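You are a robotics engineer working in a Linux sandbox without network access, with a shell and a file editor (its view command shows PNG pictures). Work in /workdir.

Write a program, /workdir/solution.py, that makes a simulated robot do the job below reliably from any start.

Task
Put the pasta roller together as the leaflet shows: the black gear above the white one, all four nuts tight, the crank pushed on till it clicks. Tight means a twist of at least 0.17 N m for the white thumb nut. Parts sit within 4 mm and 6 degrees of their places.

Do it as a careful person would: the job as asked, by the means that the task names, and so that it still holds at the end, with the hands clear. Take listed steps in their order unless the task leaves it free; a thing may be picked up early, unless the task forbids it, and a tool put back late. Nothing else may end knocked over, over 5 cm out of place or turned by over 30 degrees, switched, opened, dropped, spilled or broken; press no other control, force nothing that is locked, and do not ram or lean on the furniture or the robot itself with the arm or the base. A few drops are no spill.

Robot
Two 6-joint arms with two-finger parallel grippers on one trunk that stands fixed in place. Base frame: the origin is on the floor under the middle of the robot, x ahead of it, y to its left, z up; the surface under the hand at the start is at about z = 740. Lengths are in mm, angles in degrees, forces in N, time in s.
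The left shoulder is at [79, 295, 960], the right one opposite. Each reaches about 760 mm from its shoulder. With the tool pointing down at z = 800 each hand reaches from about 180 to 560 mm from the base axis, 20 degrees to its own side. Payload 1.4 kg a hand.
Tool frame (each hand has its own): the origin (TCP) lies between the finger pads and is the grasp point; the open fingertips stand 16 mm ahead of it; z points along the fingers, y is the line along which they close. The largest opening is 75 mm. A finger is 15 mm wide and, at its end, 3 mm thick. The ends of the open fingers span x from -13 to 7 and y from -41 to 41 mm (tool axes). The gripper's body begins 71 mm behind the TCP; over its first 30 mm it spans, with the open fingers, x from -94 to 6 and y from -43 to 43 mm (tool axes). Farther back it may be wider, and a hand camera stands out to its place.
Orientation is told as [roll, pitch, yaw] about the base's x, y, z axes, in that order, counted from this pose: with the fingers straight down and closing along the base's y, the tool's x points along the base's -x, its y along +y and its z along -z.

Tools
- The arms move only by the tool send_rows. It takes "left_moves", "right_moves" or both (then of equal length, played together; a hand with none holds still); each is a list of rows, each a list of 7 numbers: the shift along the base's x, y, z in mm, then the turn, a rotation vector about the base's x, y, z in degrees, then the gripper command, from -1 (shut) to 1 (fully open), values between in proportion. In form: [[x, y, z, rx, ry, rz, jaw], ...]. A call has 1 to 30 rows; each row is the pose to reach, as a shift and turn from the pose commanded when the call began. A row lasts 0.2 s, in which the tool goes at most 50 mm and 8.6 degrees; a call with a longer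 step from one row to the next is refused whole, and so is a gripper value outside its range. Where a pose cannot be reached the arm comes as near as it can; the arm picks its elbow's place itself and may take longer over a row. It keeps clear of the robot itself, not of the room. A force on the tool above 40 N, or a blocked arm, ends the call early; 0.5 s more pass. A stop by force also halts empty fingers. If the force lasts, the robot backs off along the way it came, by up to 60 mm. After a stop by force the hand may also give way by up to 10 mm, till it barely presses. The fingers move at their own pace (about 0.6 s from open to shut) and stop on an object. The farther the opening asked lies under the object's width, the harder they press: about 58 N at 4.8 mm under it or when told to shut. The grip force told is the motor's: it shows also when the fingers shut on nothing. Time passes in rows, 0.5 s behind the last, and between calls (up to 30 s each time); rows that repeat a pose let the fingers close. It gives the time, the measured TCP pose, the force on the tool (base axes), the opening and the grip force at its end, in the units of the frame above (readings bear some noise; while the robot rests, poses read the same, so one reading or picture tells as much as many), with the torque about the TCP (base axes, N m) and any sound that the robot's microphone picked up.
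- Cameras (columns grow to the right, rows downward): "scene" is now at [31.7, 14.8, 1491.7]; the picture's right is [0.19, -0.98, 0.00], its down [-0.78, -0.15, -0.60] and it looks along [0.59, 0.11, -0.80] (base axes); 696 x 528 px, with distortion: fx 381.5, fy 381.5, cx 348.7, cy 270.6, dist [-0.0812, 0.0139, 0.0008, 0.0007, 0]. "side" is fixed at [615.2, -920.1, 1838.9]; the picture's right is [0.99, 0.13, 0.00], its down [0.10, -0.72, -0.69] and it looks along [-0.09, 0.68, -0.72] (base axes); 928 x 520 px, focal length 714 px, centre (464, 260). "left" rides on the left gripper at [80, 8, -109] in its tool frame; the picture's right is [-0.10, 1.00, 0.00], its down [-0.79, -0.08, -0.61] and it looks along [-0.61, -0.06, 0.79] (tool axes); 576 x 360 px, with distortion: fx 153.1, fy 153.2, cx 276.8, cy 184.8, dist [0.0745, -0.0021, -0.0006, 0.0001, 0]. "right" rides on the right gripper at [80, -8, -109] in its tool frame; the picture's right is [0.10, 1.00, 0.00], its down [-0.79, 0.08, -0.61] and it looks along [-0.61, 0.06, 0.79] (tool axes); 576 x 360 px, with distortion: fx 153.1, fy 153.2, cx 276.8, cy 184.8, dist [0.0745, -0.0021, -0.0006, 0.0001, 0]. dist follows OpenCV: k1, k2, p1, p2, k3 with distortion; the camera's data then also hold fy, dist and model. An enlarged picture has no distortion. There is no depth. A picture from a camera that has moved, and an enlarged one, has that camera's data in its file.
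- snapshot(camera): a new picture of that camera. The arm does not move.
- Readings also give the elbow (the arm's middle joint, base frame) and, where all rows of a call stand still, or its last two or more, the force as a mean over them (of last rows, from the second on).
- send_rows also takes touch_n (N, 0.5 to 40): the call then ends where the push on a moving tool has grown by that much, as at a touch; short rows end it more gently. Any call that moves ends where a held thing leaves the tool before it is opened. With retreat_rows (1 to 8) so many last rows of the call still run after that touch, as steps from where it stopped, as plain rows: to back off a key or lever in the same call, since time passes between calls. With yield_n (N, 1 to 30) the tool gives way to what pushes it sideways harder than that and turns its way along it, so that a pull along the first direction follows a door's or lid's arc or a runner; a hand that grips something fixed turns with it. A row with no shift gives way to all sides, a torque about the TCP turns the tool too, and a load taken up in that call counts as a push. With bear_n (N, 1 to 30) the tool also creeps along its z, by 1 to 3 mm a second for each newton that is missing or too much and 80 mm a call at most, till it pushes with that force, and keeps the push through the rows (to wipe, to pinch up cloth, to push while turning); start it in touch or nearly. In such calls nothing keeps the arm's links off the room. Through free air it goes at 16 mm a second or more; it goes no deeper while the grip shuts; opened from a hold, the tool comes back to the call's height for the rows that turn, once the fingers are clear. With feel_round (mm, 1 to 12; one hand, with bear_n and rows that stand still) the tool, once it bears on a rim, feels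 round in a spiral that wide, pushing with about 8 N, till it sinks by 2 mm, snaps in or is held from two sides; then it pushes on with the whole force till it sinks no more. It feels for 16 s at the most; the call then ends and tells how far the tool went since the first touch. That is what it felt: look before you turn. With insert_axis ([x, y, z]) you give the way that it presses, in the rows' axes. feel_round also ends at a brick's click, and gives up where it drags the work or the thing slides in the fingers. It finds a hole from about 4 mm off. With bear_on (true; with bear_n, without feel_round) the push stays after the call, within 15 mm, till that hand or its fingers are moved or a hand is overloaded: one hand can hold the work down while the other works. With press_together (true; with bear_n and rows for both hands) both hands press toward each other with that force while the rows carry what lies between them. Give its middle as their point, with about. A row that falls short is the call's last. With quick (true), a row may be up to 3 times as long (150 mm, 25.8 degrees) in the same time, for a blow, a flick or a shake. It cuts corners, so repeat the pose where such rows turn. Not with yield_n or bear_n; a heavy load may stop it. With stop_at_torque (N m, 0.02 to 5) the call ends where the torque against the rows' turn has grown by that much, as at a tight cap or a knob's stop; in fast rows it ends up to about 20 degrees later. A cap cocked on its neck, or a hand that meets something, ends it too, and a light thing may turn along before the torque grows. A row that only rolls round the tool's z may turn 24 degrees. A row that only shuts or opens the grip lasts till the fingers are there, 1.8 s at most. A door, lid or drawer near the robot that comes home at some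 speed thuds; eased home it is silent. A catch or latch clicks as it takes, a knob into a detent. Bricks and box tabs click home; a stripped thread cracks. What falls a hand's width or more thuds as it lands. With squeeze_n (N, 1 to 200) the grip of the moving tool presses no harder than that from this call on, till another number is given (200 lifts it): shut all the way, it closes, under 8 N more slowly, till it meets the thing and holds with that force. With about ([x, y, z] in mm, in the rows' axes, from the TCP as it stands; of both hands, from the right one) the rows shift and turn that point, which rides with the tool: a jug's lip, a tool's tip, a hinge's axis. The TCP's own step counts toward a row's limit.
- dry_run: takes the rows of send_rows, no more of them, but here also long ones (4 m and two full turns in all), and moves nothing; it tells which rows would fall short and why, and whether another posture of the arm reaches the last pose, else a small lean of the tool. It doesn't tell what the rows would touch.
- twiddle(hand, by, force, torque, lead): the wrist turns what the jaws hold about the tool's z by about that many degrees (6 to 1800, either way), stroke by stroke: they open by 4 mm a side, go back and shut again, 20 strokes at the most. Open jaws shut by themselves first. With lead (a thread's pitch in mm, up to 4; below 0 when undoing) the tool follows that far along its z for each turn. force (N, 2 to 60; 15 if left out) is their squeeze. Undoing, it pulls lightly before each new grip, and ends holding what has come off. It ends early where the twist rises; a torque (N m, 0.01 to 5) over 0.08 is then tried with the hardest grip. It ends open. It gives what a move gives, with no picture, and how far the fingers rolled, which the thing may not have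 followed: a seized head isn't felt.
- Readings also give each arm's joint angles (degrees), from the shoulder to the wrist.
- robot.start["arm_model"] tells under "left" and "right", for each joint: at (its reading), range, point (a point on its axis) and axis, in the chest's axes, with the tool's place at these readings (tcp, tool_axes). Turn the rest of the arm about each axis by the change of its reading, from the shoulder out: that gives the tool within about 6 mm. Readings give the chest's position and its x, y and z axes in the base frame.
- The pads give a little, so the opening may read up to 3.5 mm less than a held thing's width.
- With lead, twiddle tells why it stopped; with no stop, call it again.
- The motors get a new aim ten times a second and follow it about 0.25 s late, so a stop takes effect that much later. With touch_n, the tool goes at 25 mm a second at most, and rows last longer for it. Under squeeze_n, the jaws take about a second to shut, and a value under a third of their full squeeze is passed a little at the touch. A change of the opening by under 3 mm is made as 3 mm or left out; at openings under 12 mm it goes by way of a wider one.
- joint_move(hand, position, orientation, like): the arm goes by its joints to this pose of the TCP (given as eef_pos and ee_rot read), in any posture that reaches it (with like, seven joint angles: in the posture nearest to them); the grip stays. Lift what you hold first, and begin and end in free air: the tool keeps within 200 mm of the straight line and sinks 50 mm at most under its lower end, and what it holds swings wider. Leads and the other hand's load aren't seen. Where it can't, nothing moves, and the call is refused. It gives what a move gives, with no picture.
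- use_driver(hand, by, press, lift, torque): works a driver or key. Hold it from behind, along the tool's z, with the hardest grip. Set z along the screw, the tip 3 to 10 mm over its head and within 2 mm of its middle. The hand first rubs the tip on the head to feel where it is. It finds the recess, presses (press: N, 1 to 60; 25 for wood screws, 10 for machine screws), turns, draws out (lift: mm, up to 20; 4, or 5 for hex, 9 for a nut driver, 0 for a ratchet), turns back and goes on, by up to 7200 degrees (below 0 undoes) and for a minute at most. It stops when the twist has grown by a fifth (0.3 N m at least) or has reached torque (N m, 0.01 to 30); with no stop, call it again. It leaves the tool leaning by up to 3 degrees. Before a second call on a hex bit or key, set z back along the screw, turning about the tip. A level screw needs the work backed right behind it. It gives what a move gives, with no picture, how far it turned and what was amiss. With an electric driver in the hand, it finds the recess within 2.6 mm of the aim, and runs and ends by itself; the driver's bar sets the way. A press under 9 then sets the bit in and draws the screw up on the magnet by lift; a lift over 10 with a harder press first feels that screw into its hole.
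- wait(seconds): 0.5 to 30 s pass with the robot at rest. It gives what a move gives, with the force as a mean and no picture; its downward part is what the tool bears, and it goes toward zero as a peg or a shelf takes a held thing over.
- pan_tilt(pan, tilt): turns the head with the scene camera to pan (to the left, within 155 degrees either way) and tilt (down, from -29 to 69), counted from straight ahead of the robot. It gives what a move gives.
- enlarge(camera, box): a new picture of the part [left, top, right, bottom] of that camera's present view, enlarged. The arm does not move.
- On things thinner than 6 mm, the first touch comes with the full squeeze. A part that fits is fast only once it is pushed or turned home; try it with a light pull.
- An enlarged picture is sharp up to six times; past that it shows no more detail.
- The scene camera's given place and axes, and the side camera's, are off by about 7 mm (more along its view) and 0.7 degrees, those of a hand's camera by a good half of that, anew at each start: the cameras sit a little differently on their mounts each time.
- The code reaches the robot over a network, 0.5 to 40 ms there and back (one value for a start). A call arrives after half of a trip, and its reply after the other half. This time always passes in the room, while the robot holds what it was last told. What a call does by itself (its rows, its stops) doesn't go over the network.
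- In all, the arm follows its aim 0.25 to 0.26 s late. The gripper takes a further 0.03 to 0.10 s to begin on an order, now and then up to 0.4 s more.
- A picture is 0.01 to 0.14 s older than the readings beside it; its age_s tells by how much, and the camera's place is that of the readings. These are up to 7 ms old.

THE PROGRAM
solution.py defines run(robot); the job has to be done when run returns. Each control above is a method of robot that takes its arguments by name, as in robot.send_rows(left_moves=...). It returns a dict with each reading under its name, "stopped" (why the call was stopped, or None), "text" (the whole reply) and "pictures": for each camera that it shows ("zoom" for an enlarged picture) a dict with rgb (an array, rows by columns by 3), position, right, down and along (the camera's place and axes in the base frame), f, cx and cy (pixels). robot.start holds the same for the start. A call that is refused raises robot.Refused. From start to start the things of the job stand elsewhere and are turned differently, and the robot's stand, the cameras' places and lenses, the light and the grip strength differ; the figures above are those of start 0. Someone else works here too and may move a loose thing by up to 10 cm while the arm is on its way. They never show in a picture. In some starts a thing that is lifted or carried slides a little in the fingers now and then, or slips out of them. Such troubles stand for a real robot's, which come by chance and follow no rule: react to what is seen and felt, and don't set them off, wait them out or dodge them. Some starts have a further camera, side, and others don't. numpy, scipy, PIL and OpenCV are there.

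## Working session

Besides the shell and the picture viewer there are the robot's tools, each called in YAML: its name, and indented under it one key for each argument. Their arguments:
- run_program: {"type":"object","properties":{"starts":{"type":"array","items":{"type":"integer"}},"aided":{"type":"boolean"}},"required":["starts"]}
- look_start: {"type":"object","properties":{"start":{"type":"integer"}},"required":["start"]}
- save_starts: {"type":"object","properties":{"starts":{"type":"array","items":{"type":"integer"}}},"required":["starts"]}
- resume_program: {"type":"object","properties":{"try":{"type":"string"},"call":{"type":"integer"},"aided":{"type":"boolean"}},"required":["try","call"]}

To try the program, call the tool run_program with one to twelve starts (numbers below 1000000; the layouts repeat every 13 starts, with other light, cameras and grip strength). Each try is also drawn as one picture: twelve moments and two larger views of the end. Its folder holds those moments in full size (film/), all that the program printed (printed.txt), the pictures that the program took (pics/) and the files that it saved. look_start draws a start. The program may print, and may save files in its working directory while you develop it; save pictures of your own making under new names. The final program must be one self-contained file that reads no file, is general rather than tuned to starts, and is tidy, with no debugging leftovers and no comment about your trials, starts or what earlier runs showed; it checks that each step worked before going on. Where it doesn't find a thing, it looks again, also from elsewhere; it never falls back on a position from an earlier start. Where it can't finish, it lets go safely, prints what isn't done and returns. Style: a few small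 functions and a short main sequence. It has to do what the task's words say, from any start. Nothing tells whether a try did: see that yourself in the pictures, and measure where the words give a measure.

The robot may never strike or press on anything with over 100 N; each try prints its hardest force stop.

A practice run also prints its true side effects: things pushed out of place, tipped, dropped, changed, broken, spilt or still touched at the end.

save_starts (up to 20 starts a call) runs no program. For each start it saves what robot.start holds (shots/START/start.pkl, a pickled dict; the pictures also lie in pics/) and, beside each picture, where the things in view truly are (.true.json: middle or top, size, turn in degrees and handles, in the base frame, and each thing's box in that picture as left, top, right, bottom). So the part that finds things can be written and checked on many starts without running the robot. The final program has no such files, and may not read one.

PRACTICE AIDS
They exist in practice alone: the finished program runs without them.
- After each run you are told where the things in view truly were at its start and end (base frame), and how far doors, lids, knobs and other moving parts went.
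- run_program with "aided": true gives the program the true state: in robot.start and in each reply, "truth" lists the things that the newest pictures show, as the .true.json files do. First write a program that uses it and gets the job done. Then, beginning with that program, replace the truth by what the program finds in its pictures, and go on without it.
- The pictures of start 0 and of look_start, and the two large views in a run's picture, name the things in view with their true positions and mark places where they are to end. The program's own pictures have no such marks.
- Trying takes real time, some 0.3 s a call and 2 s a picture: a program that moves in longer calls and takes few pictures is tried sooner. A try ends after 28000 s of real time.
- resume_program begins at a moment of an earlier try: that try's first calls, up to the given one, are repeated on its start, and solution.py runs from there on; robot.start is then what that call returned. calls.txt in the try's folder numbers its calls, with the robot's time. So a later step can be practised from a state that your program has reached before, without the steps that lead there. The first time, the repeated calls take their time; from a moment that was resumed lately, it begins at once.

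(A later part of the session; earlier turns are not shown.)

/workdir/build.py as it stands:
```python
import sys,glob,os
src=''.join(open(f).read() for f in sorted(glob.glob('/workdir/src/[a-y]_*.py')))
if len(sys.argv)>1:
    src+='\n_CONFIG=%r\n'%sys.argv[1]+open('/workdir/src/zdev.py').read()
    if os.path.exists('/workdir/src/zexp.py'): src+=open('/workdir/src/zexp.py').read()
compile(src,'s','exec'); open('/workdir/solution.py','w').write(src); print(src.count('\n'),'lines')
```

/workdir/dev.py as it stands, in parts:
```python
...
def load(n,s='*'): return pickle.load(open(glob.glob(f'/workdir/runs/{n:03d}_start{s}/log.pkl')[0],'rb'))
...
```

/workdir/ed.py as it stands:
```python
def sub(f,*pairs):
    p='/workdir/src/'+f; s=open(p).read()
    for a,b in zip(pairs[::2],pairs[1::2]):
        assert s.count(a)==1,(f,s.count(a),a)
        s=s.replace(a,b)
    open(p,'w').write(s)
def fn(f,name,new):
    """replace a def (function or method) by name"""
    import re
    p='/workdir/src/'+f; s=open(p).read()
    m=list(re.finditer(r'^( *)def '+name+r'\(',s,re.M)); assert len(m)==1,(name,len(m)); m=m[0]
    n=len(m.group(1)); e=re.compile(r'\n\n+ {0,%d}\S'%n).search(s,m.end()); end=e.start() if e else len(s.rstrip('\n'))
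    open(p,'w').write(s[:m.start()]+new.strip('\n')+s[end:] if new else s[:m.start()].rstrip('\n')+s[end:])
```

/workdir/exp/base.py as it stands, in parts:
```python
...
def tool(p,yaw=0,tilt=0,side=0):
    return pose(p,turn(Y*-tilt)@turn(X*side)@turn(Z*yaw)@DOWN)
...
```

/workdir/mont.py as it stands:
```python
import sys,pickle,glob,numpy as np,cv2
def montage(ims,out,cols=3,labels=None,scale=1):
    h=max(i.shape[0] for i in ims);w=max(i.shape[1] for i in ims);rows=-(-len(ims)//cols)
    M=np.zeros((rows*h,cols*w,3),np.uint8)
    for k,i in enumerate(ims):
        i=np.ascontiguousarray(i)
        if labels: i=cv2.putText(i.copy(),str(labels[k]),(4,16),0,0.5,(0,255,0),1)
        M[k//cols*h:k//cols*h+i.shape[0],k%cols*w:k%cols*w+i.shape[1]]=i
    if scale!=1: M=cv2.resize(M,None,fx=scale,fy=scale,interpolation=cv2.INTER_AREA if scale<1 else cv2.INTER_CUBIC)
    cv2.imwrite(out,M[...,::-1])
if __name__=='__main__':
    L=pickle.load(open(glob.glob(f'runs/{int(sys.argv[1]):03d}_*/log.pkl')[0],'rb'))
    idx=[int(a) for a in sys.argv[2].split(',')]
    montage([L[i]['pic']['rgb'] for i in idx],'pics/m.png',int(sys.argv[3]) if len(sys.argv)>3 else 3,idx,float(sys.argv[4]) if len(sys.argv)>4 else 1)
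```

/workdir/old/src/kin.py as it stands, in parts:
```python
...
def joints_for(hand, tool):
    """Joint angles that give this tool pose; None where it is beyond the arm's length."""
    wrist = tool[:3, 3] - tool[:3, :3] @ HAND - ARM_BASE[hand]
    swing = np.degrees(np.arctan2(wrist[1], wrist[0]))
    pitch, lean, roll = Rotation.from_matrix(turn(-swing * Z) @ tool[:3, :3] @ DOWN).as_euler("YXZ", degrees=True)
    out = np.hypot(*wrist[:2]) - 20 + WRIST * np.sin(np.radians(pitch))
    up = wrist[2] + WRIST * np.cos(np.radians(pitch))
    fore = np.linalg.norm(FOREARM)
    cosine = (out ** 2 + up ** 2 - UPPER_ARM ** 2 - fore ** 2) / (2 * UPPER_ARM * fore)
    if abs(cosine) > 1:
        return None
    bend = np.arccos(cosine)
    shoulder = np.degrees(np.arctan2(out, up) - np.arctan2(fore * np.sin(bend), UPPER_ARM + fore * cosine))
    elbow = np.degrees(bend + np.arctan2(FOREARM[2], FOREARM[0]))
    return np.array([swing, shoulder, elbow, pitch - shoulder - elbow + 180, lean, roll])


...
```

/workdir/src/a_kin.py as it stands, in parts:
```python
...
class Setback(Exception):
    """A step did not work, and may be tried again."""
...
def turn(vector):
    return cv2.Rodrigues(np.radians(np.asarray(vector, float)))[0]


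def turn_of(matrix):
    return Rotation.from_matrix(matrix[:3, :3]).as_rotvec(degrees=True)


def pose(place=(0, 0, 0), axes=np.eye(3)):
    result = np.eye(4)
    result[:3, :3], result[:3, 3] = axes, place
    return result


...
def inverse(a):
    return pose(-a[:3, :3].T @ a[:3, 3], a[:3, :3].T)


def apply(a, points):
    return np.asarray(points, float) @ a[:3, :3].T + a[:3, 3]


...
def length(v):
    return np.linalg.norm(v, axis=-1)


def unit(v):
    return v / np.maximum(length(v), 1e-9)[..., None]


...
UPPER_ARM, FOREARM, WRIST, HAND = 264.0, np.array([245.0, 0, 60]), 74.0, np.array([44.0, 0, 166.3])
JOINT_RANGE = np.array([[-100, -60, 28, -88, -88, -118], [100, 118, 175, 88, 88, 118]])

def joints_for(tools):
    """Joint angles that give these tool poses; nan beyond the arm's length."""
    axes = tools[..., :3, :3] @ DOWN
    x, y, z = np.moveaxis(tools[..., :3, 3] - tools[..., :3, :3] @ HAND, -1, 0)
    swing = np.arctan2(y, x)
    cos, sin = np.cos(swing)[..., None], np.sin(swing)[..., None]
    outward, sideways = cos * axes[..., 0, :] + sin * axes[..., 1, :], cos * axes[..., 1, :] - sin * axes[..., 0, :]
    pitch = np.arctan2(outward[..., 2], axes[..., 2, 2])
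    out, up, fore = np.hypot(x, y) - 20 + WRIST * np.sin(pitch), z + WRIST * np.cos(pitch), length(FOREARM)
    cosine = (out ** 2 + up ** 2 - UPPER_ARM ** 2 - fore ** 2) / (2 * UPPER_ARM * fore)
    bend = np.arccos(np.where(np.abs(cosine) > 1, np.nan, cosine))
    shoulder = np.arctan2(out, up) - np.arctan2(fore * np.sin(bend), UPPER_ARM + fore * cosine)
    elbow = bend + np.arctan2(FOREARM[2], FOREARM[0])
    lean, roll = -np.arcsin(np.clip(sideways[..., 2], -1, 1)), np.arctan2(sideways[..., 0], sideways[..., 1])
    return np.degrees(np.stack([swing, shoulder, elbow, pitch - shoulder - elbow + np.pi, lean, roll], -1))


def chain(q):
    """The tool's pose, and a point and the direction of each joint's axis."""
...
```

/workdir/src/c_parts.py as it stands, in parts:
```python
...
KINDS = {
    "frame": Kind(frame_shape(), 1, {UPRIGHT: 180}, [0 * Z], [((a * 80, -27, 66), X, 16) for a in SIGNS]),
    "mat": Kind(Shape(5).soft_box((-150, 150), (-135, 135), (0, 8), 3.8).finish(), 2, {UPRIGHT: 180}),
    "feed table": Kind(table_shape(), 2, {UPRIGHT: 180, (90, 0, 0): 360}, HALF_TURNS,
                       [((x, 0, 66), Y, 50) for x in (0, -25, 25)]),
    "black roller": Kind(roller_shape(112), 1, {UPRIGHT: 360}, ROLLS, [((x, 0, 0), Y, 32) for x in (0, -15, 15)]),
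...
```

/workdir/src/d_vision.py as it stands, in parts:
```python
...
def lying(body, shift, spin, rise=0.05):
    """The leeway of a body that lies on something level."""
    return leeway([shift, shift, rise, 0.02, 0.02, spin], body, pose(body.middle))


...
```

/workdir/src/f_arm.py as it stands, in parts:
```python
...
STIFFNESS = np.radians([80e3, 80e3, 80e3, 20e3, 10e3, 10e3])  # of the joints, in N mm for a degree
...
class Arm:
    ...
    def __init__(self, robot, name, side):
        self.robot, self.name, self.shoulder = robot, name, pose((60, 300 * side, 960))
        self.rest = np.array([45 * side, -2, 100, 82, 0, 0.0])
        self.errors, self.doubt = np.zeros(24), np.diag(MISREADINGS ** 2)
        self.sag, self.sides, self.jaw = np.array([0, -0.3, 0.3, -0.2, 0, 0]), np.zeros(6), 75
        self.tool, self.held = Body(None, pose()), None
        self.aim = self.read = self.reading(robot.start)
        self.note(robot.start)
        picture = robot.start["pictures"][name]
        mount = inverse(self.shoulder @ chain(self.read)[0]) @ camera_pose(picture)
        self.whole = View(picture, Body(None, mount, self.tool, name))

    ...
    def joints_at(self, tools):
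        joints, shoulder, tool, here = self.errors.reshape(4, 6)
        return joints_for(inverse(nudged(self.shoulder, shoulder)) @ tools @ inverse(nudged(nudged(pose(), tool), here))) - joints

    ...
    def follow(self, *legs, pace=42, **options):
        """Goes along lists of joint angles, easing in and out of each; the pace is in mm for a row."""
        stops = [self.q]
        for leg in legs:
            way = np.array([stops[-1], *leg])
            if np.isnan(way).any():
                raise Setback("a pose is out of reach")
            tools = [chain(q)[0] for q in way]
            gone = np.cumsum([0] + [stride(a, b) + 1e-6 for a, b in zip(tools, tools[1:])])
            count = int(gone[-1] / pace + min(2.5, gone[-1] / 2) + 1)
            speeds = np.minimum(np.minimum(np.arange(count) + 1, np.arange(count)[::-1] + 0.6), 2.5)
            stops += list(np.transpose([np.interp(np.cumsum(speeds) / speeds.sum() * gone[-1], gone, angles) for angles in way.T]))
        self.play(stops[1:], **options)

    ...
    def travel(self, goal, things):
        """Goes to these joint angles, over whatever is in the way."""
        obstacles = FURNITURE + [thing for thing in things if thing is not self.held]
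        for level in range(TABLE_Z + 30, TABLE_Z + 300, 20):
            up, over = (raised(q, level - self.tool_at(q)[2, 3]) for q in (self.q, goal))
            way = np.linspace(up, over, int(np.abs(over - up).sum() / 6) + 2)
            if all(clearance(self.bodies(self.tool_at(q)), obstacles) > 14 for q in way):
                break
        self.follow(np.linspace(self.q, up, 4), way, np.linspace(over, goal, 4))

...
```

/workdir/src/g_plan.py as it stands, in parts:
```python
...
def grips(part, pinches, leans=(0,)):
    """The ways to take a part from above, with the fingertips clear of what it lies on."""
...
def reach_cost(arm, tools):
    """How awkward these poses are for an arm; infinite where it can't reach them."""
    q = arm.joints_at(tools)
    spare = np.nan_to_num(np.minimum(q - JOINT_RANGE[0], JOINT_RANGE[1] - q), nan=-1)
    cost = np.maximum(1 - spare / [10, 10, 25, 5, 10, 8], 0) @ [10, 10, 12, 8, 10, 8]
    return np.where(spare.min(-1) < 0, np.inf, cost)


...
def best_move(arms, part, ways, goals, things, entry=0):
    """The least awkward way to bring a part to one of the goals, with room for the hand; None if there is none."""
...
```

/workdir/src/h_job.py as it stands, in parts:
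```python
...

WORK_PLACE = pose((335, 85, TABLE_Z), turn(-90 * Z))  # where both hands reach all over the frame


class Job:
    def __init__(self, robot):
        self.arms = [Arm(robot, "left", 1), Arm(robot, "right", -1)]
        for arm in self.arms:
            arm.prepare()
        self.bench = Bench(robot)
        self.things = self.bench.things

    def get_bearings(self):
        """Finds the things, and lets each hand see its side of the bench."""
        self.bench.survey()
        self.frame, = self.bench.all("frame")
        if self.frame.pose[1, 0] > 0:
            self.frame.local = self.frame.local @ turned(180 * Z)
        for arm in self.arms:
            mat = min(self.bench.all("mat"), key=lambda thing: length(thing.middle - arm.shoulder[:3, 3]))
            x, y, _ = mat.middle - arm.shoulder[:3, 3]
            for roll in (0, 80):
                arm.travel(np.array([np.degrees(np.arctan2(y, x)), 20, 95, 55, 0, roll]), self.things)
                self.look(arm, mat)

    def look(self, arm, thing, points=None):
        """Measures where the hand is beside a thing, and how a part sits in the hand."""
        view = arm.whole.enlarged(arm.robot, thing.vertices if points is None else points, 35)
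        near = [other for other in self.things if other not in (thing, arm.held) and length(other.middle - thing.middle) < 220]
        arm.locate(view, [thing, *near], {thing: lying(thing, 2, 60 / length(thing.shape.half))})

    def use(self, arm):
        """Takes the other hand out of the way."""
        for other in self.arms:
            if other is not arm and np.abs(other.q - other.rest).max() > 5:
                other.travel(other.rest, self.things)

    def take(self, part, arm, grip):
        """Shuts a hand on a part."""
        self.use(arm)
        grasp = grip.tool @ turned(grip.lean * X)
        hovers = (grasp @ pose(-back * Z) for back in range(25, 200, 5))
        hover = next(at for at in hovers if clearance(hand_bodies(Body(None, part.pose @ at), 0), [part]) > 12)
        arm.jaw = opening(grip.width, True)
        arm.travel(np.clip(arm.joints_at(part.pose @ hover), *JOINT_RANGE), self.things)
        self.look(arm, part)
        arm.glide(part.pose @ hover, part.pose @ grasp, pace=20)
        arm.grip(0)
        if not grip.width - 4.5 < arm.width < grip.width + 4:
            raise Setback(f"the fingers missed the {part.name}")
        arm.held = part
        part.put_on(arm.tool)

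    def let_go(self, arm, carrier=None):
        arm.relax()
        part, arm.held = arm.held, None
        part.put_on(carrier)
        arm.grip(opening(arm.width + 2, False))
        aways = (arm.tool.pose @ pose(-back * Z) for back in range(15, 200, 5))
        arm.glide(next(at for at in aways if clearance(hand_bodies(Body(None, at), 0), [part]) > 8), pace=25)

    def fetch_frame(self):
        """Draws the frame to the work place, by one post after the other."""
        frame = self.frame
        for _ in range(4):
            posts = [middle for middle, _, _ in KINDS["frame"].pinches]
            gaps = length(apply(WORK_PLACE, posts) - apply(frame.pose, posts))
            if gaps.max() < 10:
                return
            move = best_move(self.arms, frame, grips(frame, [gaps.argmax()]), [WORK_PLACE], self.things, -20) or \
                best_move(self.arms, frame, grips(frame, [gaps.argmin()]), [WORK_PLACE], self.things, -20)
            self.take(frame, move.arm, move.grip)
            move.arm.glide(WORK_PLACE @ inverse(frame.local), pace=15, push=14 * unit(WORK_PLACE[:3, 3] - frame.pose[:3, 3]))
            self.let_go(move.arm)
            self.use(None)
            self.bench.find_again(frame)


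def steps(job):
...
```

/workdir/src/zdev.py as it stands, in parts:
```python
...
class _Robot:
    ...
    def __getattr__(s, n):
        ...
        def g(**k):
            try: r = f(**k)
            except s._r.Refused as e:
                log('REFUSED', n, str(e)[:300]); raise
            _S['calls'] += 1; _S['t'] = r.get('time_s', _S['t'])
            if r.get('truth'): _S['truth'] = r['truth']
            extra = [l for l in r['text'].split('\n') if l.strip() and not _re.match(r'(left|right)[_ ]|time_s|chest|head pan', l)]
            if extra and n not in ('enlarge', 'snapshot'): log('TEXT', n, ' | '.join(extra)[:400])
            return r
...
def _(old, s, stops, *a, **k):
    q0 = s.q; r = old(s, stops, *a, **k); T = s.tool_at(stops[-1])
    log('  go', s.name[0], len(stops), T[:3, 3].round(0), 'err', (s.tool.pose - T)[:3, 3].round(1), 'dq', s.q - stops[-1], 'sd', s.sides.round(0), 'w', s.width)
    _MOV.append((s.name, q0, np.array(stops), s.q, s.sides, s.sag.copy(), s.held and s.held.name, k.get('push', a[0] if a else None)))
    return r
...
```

run_program:
  starts: [0,1]

```text
start 0: the program ran to its end; ended at 42 s after 23 calls; force stops 0; side effects: none; picture: runs/010_start0/film.png
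truly, at the start (base frame, mm): red roller frame middle [521.0, 111.0, 808.0], turned -108.0 degrees; white-geared roller middle [437.0, 423.0, 770.0], turned 2.0 degrees; feed table middle [581.0, 483.0, 785.0], turned -88.0 degrees; bridge plate middle [586.0, 348.0, 753.0], turned 2.0 degrees; black-geared roller middle [507.0, 417.0, 770.0], turned 2.0 degrees; feed table middle [669.0, 486.0, 785.0], turned -88.0 degrees; bridge plate middle [666.0, 351.0, 753.0], turned 2.0 degrees; brass bearing block middle [449.0, -86.0, 765.0], turned -92.0 degrees; brass bearing block middle [447.0, -152.0, 765.0], turned -92.0 degrees; brass bearing block middle [445.0, -218.0, 765.0], turned -92.0 degrees; brass bearing block middle [443.0, -284.0, 765.0], turned -92.0 degrees; flour tray middle [608.0, -129.0, 758.0], turned -92.0 degrees; white thumb nut middle [516.0, -88.0, 756.0], turned 88.0 degrees; white thumb nut middle [514.0, -154.0, 756.0], turned 88.0 degrees; white thumb nut middle [512.0, -220.0, 756.0], turned 88.0 degrees; white thumb nut middle [510.0, -286.0, 756.0], turned 88.0 degrees
truly, at the end (base frame, mm): red roller frame middle [521.0, 111.0, 808.0], turned -108.0 degrees; white-geared roller middle [437.0, 423.0, 770.0], turned 2.0 degrees; feed table middle [581.0, 483.0, 785.0], turned -88.0 degrees; bridge plate middle [586.0, 348.0, 753.0], turned 2.0 degrees; black-geared roller middle [507.0, 417.0, 770.0], turned 2.0 degrees; feed table middle [669.0, 486.0, 785.0], turned -88.0 degrees; bridge plate middle [666.0, 351.0, 753.0], turned 2.0 degrees; brass bearing block middle [449.0, -86.0, 765.0], turned -92.0 degrees; brass bearing block middle [447.0, -152.0, 765.0], turned -92.0 degrees; brass bearing block middle [445.0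, -218.0, 765.0], turned -92.0 degrees; brass bearing block middle [443.0, -284.0, 765.0], turned -92.0 degrees; flour tray middle [608.0, -129.0, 758.0], turned -92.0 degrees; white thumb nut middle [516.0, -88.0, 756.0], turned 88.0 degrees; white thumb nut middle [514.0, -154.0, 756.0], turned 88.0 degrees; white thumb nut middle [512.0, -220.0, 756.0], turned 88.0 degrees; white thumb nut middle [510.0, -286.0, 756.0], turned 88.0 degrees
([self.tool.pose, *tools], tools)], **options)
    ~~~~~~~~~~~^^^^^^^^^^^^^^^^^^^^^^^^^^^^^^^^^^^^^^^^^^^^^^^^^^^^^^^^^^^^^^^^^^^^^^^^^^^^^^^^^^^^^^^^^^^^^^^^^^^^^^^^^^^^
  File "solution.py", line 847, in follow
    raise Setback("a pose is out of reach")
<run_path>.Setback: a pose is out of reach

start 1: the program ran to its end; ended at 57 s after 31 calls; force stops 0; side effects: none; picture: runs/010_start1/film.png
truly, at the start (base frame, mm): red roller frame middle [535.0, 151.0, 808.0], turned -74.0 degrees; white-geared roller middle [434.0, 436.0, 770.0], turned 0.0 degrees; feed table middle [580.0, 490.0, 785.0], turned -90.0 degrees; bridge plate middle [580.0, 355.0, 753.0], turned 0.0 degrees; black-geared roller middle [504.0, 426.0, 770.0], turned 0.0 degrees; feed table middle [668.0, 490.0, 785.0], turned -90.0 degrees; bridge plate middle [660.0, 355.0, 753.0], turned 0.0 degrees; brass bearing block middle [427.0, -78.0, 765.0], turned -86.0 degrees; brass bearing block middle [431.0, -144.0, 765.0], turned -86.0 degrees; brass bearing block middle [435.0, -210.0, 765.0], turned -86.0 degrees; brass bearing block middle [439.0, -275.0, 765.0], turned -86.0 degrees; flour tray middle [589.0, -107.0, 758.0], turned -86.0 degrees; white thumb nut middle [494.0, -74.0, 756.0], turned 94.0 degrees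; white thumb nut middle [498.0, -140.0, 756.0], turned 94.0 degrees; white thumb nut middle [502.0, -205.0, 756.0], turned 94.0 degrees; white thumb nut middle [506.0, -271.0, 756.0], turned 94.0 degrees
truly, at the end (base frame, mm): red roller frame middle [459.0, 130.0, 808.0], turned -52.0 degrees; white-geared roller middle [434.0, 436.0, 770.0], turned 0.0 degrees; feed table middle [580.0, 490.0, 785.0], turned -90.0 degrees; bridge plate middle [580.0, 355.0, 753.0], turned 0.0 degrees; black-geared roller middle [504.0, 426.0, 770.0], turned 0.0 degrees; feed table middle [668.0, 490.0, 785.0], turned -90.0 degrees; bridge plate middle [660.0, 355.0, 753.0], turned 0.0 degrees; brass bearing block middle [427.0, -78.0, 765.0], turned -86.0 degrees; brass bearing block middle [431.0, -144.0, 765.0], turned -86.0 degrees; brass bearing block middle [435.0, -210.0, 765.0], turned -86.0 degrees; brass bearing block middle [439.0, -275.0, 765.0], turned -86.0 degrees; flour tray middle [589.0, -107.0, 758.0], turned -86.0 degrees; white thumb nut middle [494.0, -74.0, 756.0], turned 94.0 degrees; white thumb nut middle [498.0, -140.0, 756.0], turned 94.0 degrees; white thumb nut middle [502.0, -205.0, 756.0], turned 94.0 degrees; white thumb nut middle [506.0, -271.0, 756.0], turned 94.0 degrees
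~~~~^^^^^^^^^^^^^^^^^^^^^^^^^^^^^^^^^^^^^^^^^^^^^^^^^^^^^^^^^^^^^^^^^^^^^^
  File "solution.py", line 864, in travel
    way = np.linspace(up, over, int(np.abs(over - up).sum() / 6) + 2)
                                ~~~^^^^^^^^^^^^^^^^^^^^^^^^^^^^^
ValueError: cannot convert float NaN to integer
```

```bash
cd /workdir; tail -n +18 runs/010_start0/log.txt; grep -v -e " go " -e found runs/010_start1/log.txt
```

```text
15 24s   go l 16 [453. 350. 934.] err [-0.3  0.9  0.9] dq [ 0.02 -0.27  0.14 -0.06  0.28  0.2 ] sd [-1.  1. -1.  0.  1.  1.] w 75.0
16 24s   fit left mat f270 score 0.85/0.78 [ 0.52  2.32  2.63  0.31 -0.39  0.06] [-1.89  2.73  0.02 -0.   -0.   -0.05] cpu 0.1
17 28s   go r 13 [ 409. -229.  915.] err [-2.   0.5  1.7] dq [-0.18 -0.57  0.38  0.09  0.68 -0.12] sd [ 1.  1. -1. -1.  1. -1.] w 75.0
18 28s   fit right mat f284 score 0.81/0.71 [ 1.59 -6.21 -5.49  0.16 -3.35  0.41] [ 0.23  0.22  0.01 -0.   -0.   -0.06] cpu 0.2
19 32s   go r 16 [ 451. -272.  928.] err [ 0.9 -0.2  1.9] dq [ 0.08 -0.31  0.13 -0.32 -0.32  0.01] sd [ 1.  1. -1. -1. -1.  1.] w 75.0
20 32s   fit right mat f260 score 0.87/0.81 [-1.42  0.95  0.02 -0.21 -0.08 -0.06] [ 2.65 -2.01  0.02  0.    0.01  0.11] cpu 0.2
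20 32s CK 1
20 32s STEP 1
20 32s  plan frame [518. 103. 808.] ('left', 'pinch', 0, 'lean', 0, array([-80.  , -28.25,  77.93]), array([ 0.  ,  0.1 , -0.99]), 'q', array([-14.,  61.,  53.,  65.,  -1., -11.]), 'to', array([335.,  85., 740.]), array([-26.,  19., 121.,  39.,   2.,  18.])) cpu 0.0
21 37s   go r 24 [ 206. -462. 1008.] err [-1.   1.7  1.4] dq [-0.03 -0.28 -0.04  0.42  0.2   0.06] sd [-1. -1.  1.  1.  1. -1.] w 75.0
22 42s   go l 21 [507. 191. 909.] err [2.1 0.4 7.9] dq [ 0.2  -0.42 -1.12  0.5  -0.29 -0.15] sd [-1.  1. -1.  1. -1. -1.] w 31.7
23 42s   fit left frame f282 score 0.85/0.83 [  9.11 -10.35  11.29  -0.99  -0.2    0.02] [-1.13  0.18 -0.   -0.    0.   -0.17] cpu 0.1
23 42s SETBACK a pose is out of reach
23 42s Traceback (most recent call last):
  File "solution.py", line 1125, in run
    globals()[k](job) if isinstance(k, str) else persist(job, steps(job)[k]) if _CFG.get('persist') else steps(job)[k]()
                                                                                                         ~~~~~~~~~~~~~^^
  File "solution.py", line 1026, in fetch_frame
    self.take(frame, move.arm, move.grip)
    ~~~~~~~~~^^^^^^^^^^^^^^^^^^^^^^^^^^^^
  File "solution.py", line 1001, in take
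    arm.glide(part.pose @ hover, part.pose @ grasp, pace=20)
    ~~~~~~~~~^^^^^^^^^^^^^^^^^^^^^^^^^^^^^^^^^^^^^^^^^^^^^^^
  File "solution.py", line 857, in glide
    self.follow(*[self.joints_at(np.array(between(a, b, 10))) for a, b in zip([self.tool.pose, *tools], tools)], **options)
    ~~~~~~~~~~~^^^^^^^^^^^^^^^^^^^^^^^^^^^^^^^^^^^^^^^^^^^^^^^^^^^^^^^^^^^^^^^^^^^^^^^^^^^^^^^^^^^^^^^^^^^^^^^^^^^^^^^^^^^^
  File "solution.py", line 847, in follow
    raise Setback("a pose is out of reach")
<run_path>.Setback: a pose is out of reach

3 4s   fit left  f413 score 0.73/0.78 [-1.02 -5.09  3.68 -0.03  0.23 -0.03] cpu 0.0
6 7s   fit right  f416 score 0.79/0.85 [-5.65 -3.03  2.76 -0.32 -0.07  0.29] cpu 0.1
8 8s STEP 0
14 20s   fit left mat f304 score 0.84/0.78 [-7.49  6.43 -4.44  3.43 -0.3  -3.66] [-0.83 -3.38  0.   -0.   -0.    0.08] cpu 0.1
16 24s   fit left mat f272 score 0.85/0.76 [ 0.13  0.92  2.12  0.18 -0.46  0.09] [-1.73  2.79  0.01 -0.   -0.   -0.09] cpu 0.1
18 27s   fit right mat f285 score 0.84/0.69 [-6.76 10.8  -3.68  1.14 -4.68 -0.96] [-0.14  0.09  0.01  0.    0.   -0.08] cpu 0.2
20 31s   fit right mat f260 score 0.88/0.78 [-1.88  0.96 -0.61 -0.56  0.29  0.12] [-2.76  0.43  0.01 -0.   -0.    0.  ] cpu 0.2
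20 31s CK 1
20 31s STEP 1
20 31s  plan frame [537. 157. 808.] None cpu 0.2
20 31s  plan frame [537. 157. 808.] ('left', 'pinch', 0, 'lean', 0, array([-80., -27.,  78.]), array([ 0.,  0., -1.]), 'q', array([-10.,  52.,  67.,  61.,   4.,  23.]), 'to', array([335.,  85., 740.]), array([-28.,  22., 119.,  40.,   4.,  24.])) cpu 0.0
23 41s   fit left frame f285 score 0.86/0.87 [ 3.59 -0.31  3.49 -0.9  -0.27 -0.06] [-0.12  0.43  0.   -0.   -0.   -0.09] cpu 0.1
25 44s   grip l 0 15.8 57.3
28 51s   grip l 29.2 29.0 0.1
31 57s  plan frame [461. 137. 808.] ('left', 'pinch', 1, 'lean', 0, array([ 80.  , -28.25,  77.93]), array([ 0.  ,  0.1 , -0.99]), 'q', array([-29.,  62.,  47.,  69.,   8.,  63.]), 'to', array([335.,  85., 740.]), array([-49.,  36.,  95.,  46.,   6.,  46.])) cpu 0.0
31 57s Traceback (most recent call last):
  File "solution.py", line 1125, in run
    globals()[k](job) if isinstance(k, str) else persist(job, steps(job)[k]) if _CFG.get('persist') else steps(job)[k]()
                                                                                                         ~~~~~~~~~~~~~^^
  File "solution.py", line 1026, in fetch_frame
    self.take(frame, move.arm, move.grip)
    ~~~~~~~~~^^^^^^^^^^^^^^^^^^^^^^^^^^^^
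  File "solution.py", line 999, in take
    arm.travel(np.clip(arm.joints_at(part.pose @ hover), *JOINT_RANGE), self.things)
    ~~~~~~~~~~^^^^^^^^^^^^^^^^^^^^^^^^^^^^^^^^^^^^^^^^^^^^^^^^^^^^^^^^^^^^^^^^^^^^^^
  File "solution.py", line 864, in travel
    way = np.linspace(up, over, int(np.abs(over - up).sum() / 6) + 2)
                                ~~~^^^^^^^^^^^^^^^^^^^^^^^^^^^^^
ValueError: cannot convert float NaN to integer
```

```bash
cd /workdir && ls -l --time-style=full-iso runs/010_start1/v/*.jpg runs/010_start1/*.* runs/010_start1/film | awk '{print $7,$9}' | cut -c1-8,19- | sort | tr '\n' ' '; grep -e " go " runs/010_start1/log.txt | tail -5; uptime
```

```text
      00:00:00 00_0s.png 00:00:00 01_7s.png 00:00:00 02_8s.png 00:00:00 03_8s.png 00:00:00 04_20s.png 00:00:00 05_27s.png 00:00:00 06_37s.png 00:00:00 07_44s.png 00:00:00 08_50s.png 00:00:00 09_50s.png 00:00:00 10_57s.png 00:00:00 11_57s.png 00:00:00 runs/010_start1/calls.txt 00:00:00 runs/010_start1/film.png 00:47:22 runs/010_start1/solution.py 00:47:30 runs/010_start1/v/3.jpg 00:47:39 runs/010_start1/v/6.jpg 00:48:15 runs/010_start1/v/14.jpg 00:48:23 runs/010_start1/v/16.jpg 00:48:30 runs/010_start1/v/18.jpg 00:48:38 runs/010_start1/ck1.pkl 00:48:38 runs/010_start1/v/20.jpg 00:48:56 runs/010_start1/v/23.jpg 00:49:33 runs/010_start1/log.txt 00:49:33 runs/010_start1/mov.pkl 00:49:33 runs/010_start1/printed.txt 22 41s   go l 17 [489. 227. 909.] err [-0.5  0.7  2.3] dq [ 0.04 -0.82  0.86 -0.51  0.05 -0.18] sd [-1.  1. -1.  1.  1. -1.] w 32.4
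24 44s   go l 10 [489. 227. 818.] err [ 0.2 -0.1  4.1] dq [ 0.06 -0.89  0.63 -0.31 -0.2  -0.14] sd [ 1.  1.  1. -1. -1. -1.] w 32.4
26 48s   go l 16 [308. 165. 821.] err [71.1  9.2  0.9] dq [  4.14  -0.75   0.03 -12.8    7.39  10.53] sd [-1. -1.  1. -1. -1.  1.] w 23.5
29 53s   go l 6 [357. 174. 899.] err [-2.5  0.5 -0.3] dq [-0.02 -0.27  0.38  0.2  -0.1   0.34] sd [-1. -1. -1.  1.  1.  1.] w 29.0
30 57s   go l 15 [ 219.  463. 1013.] err [-2.1 -1.   0.3] dq [ 0.18 -0.68  0.55 -0.12 -0.1  -0.51] sd [ 1. -1. -1.  1. -1. -1.] w 29.0
 00:50:30 up 58 min,  0 users,  load average: 0.05, 0.24, 0.25
```

View /workdir/runs/010_start1/film.png

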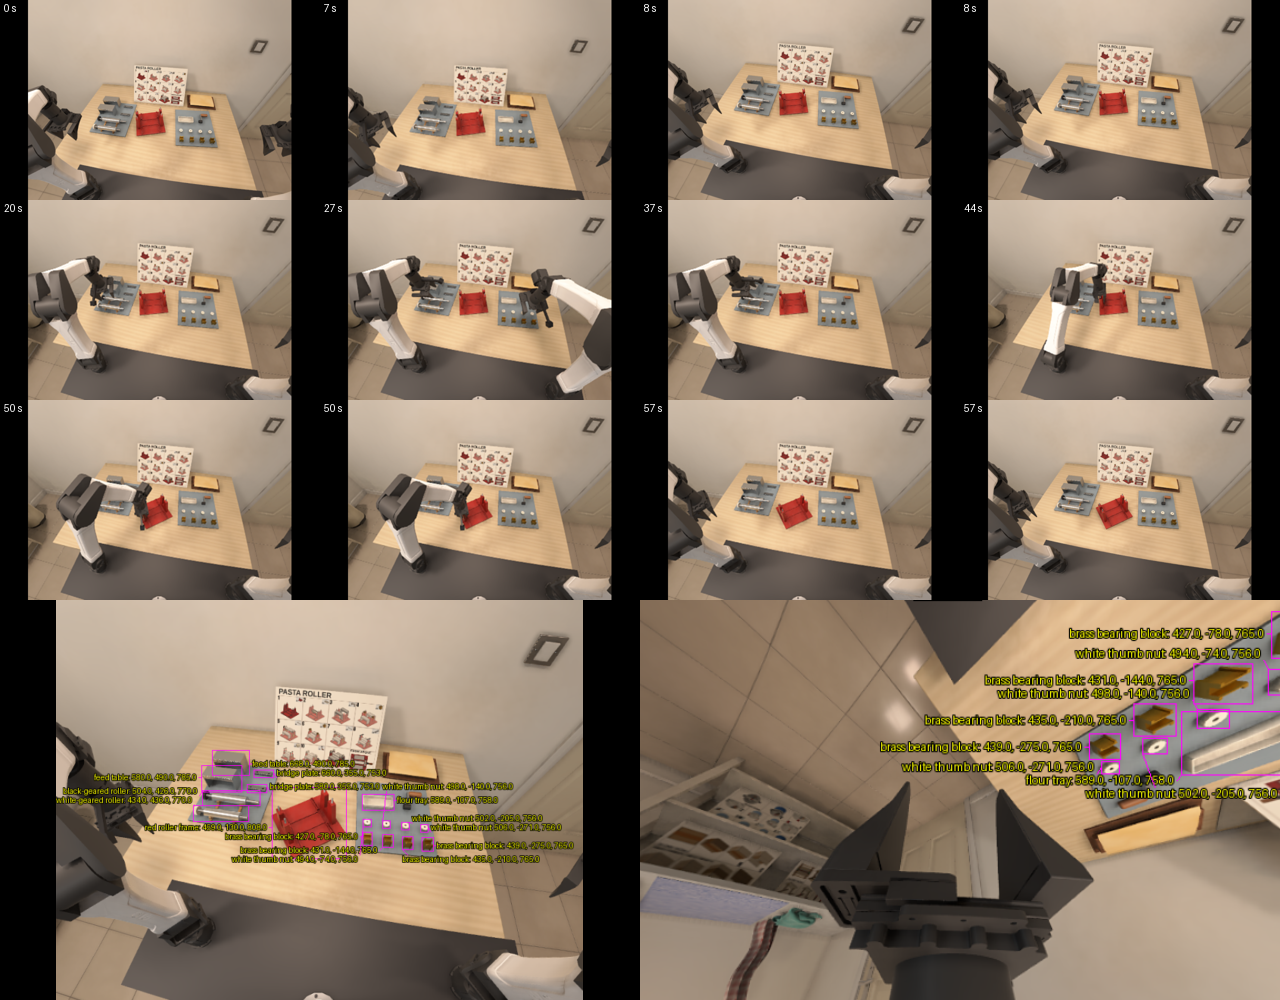

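```bash
cd /workdir && for r in runs/004* runs/005* runs/006*; do echo $r; grep -c . $r/log.txt; done; grep -l "62" exp/e[234].py; cat exp/e3.py | head -40; grep -h "w 1[56]\.[0-9] " runs/00[456]*/log.txt | cut -c1-220 | head -30
```

```text
runs/004_start1
89
runs/005_start0
40
runs/006_start1
42
exp/e2.py
exp/e3.py
E=turn([-1.8,-5.2,7.5])
def cal(T): return pose(T[:3,3]-[-2.5,-9,2],E.T@T[:3,:3])
F=pose([521,111,740],turn(-108*Z))
def G(y,z,F=F): return cal(pose(apply(F,[-80,y,z]),F[:3,:3]@turn(90*Z)@turn(-25*Y)@DOWN))
def tr(b):
    b.pic('scene',[250,200,460,360])
    b.p([t for t in LOG[-1]['truth'] if 'frame' in t['name']] if isinstance(LOG[-1]['truth'],list) else LOG[-1]['truth'])
def main(b):
    h='left'
    b.go(h,G(-90,170),jaw=.2)
    b.go(h,G(-90,62),hold=1); b.pic(h,[157,90,397,240])
    b.go(h,G(-25,62),hold=1,v=15); b.pic(h,[157,90,397,240])
    b.go(h,G(-25,62),jaw=-1,hold=4); tr(b)
    for k in range(1,8):
        b.go(h,G(-25,62,pose([521-25*k,111-8*k,740],turn((-108+2*k)*Z))),v=8); b.p(b.last['left_moment']); tr(b)
    b.go(h,b.cmd[h],jaw=.2,hold=4); b.go(h,shifted(b.cmd[h],[-30,0,130]));tr(b)
left t 6.9 to [524.4 203.8 800. ] err [-1.5 -3.   2.9] [-0.2 -0.3 -0.1] F [-5.2, -1.4, -0.3] q [11.6, 44.5, 0.0, 83.7, 32.6, 85.0, -13.2] w 16.0 None 2.8s
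left t 8.3 to [496.5 195.8 800. ] err [24.6  2.7  1.3] [-0.7 -4.7 -1.6] F [12.6, 1.0, 0.0] q [12.1, 40.9, 0.0, 91.5, 23.8, 86.0, -12.3] w 16.0 None 2.2s
left t 9.7 to [468.6 187.7 800. ] err [36.7  9.8 -0.2] [-0.6 -6.5  0.6] F [11.5, 4.2, -0.7] q [13.1, 37.0, 0.0, 99.4, 17.8, 88.4, -7.8] w 16.0 None 2.3s
left t 11.1 to [440.7 179.4 800. ] err [41.  16.4 -0.6] [-0.  -7.2  4.6] F [13.6, 4.1, -0.6] q [14.8, 32.7, 0.0, 107.0, 13.8, 92.2, -1.0] w 16.0 None 2.4s
left t 12.5 to [412.8 171.1 800. ] err [44.4 22.1 -0.6] [ 0.9 -8.   8.3] F [14.1, 4.7, -3.1] q [17.1, 28.6, 0.0, 114.0, 10.8, 96.5, 5.8] w 16.0 None 2.5s
left t 13.9 to [384.9 162.7 800. ] err [47.6 26.3 -0.4] [ 1.6 -8.7 11. ] F [15.3, 5.9, -1.4] q [19.7, 24.9, 0.0, 120.0, 8.9, 100.5, 12.1] w 16.0 None 2.4s
left t 15.3 to [357.  154.2 800. ] err [49.  29.4  0.5] [ 2.7 -9.3 12.8] F [15.7, 6.7, -3.2] q [23.0, 21.2, 0.0, 125.6, 8.0, 104.5, 18.3] w 16.6 None 2.4s
```

```bash
cd /workdir && python - <<'E'
from dev import *
M=pickle.load(open('runs/010_start1/mov.pkl','rb'))
for n,q0,st,q,sd,sag,h,push in M:
    if h:
        def J(q):
            T,p,a=chain(q); return np.c_[np.cross(a,T[:3,3]-p),a*1000]
        aim=st[-1]+J(st[-1])[:,:3]@push/STIFFNESS
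        print(st[-1],aim,q,(aim-q)*STIFFNESS/1000,np.linalg.solve(J(q),(aim-q)*STIFFNESS),chain(aim)[0][:3,3]+[60,300,960])
E
cat runs/010_start1/calls.txt | tail -9
```

```text
[-27.41  21.26 118.35  40.36   2.11  23.84] [-29.55  22.23 121.01  46.93  -7.7   25.24] [-23.27  20.51 118.38  27.56   9.49  34.37] [-8.76  2.41  3.67  6.76 -3.   -1.59] [ -8.59 -21.02  14.72   3.8    6.18  -1.03] [243.15 149.19 818.47]
23 40.9 s enlarge
24 43.6 s send_rows
25 44.5 s send_rows
26 48.4 s send_rows
27 50.3 s send_rows
28 51.3 s send_rows
29 53.0 s send_rows
30 56.6 s send_rows
31 56.6 s enlarge
```

```bash
cd /workdir && cat > /tmp/e.py <<'E'
import sys; sys.path.insert(0,'/workdir')
from ed import *
sub('zdev.py',"r'(left|right)[_ ]|time_s","r'(left|right)(_| joints allow)|time_s","'w', s.width)\n    _MOV","'w', s.width, 'F', np.round(s.reply[s.name + '_contact_force']))\n    _MOV")
fn('h_job.py','fetch_frame','''
    def fetch_frame(self):
        """Draws the frame to the work place, by one post after the other."""
        frame = self.frame
        for _ in range(8):
            gaps = length(post_gaps(frame.pose))
            if gaps.max() < 12:
                return
            ways = [(post, towed(frame.pose, post)) for post in np.argsort(-gaps)]
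            moves = ((best_move(self.arms, frame, grips(frame, [post]), way[-1:], self.things, -20), way) for post, way in ways)
            move, way = next((move, way) for move, way in moves if move)
            self.take(frame, move.arm, move.grip)
            tools = np.array(way) @ inverse(frame.local)
            move.arm.follow(move.arm.joints_at(tools), pace=15, push=12 * unit(tools[-1, :3, 3] - move.arm.tool.pose[:3, 3]))
            self.let_go(move.arm)
            self.look(move.arm, frame, slack=8)
''')
sub('h_job.py','''

class Job:''','''

def post_gaps(at):
    """The ways that the frame's two near posts still have to go."""
    posts = [middle for middle, _, _ in KINDS["frame"].pinches]
    return (apply(WORK_PLACE, posts) - apply(at, posts)) * (X + Y)


def towed(at, post):
    """The poses that the frame takes by itself while one post is drawn, till it is there or turned too far."""
    way = []
    while len(way) < 100:
        gaps = post_gaps(at)
        pull, lever = gaps[post] - 0.3 * gaps[1 - post], at[:3, :3] @ KINDS["frame"].pinches[post][0]
        spin = np.degrees(np.cross(lever, 3 * unit(pull))[2] / FEET ** 2)
        if length(pull) < 3 or turn_of(at @ inverse(WORK_PLACE))[2] * np.sign(spin) > 24:
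            break
        at = pose(at[:3, 3] + 3 * unit(pull), turn(spin * Z) @ at[:3, :3])
        way.append(at)
    return way


class Job:''','all over the frame\n',"all over the frame\nFEET = 110  # how far the frame's feet are from its middle\n",
'thing, points=None):','thing, points=None, slack=2):','lying(thing, 2, 60 / length(thing.shape.half))','lying(thing, slack, 50 * slack / length(thing.shape.half))',
'''            for roll in (0, 80):
                arm.travel(np.array([np.degrees(np.arctan2(y, x)), 20, 95, 55, 0, roll]), self.things)
''','''            for q in [(0, -5, 120, 45, 0, 0), (0, 45, 48, 75, 0, 85), (-28, 25, 85, 62, 0, 0)]:
                arm.travel(np.multiply(q, [arm.side, 1, 1, 1, 1, arm.side]) + np.eye(6)[0] * np.degrees(np.arctan2(y, x)), self.things)
''','        for arm in self.arms:\n            mat','        for arm in self.arms[::-1]:\n            self.use(arm)\n            mat',
'arm.travel(np.clip(arm.joints_at(part.pose @ hover), *JOINT_RANGE), self.things)','arm.travel(arm.joints_at(part.pose @ hover), self.things)',
'[part]) > 12)','[part]) > 15)')
sub('f_arm.py','self.robot, self.name, self.shoulder = robot, name, pose','self.robot, self.name, self.side, self.shoulder = robot, name, side, pose',
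'''            way = np.array([stops[-1], *leg])
            if np.isnan(way).any():
                raise Setback("a pose is out of reach")
''','''            way = np.clip([stops[-1], *leg], *JOINT_RANGE)
''','np.linspace(over, goal, 4))','np.linspace(over, goal, 4), pace=55 if self.held else 80, quick=True)')
sub('a_kin.py','np.arccos(np.where(np.abs(cosine) > 1, np.nan, cosine))','np.arccos(cosine)',
'cosine = (out ** 2 + up ** 2 - UPPER_ARM ** 2 - fore ** 2) / (2 * UPPER_ARM * fore)','cosine = np.clip((out ** 2 + up ** 2 - UPPER_ARM ** 2 - fore ** 2) / (2 * UPPER_ARM * fore), -1, 0.98)',
'; nan beyond the arm\'s length.',', or come as near as the arm is long.','[-100, -60, 28,','[-100, -60, 25.3,')
sub('g_plan.py','np.nan_to_num(np.minimum(q - JOINT_RANGE[0], JOINT_RANGE[1] - q), nan=-1)','np.minimum(q - JOINT_RANGE[0], JOINT_RANGE[1] - q) - [0, 0, 7, 1, 1, 2]')
E
python /tmp/e.py; python build.py '{"fits":0}'
```

```text
1151 lines
```

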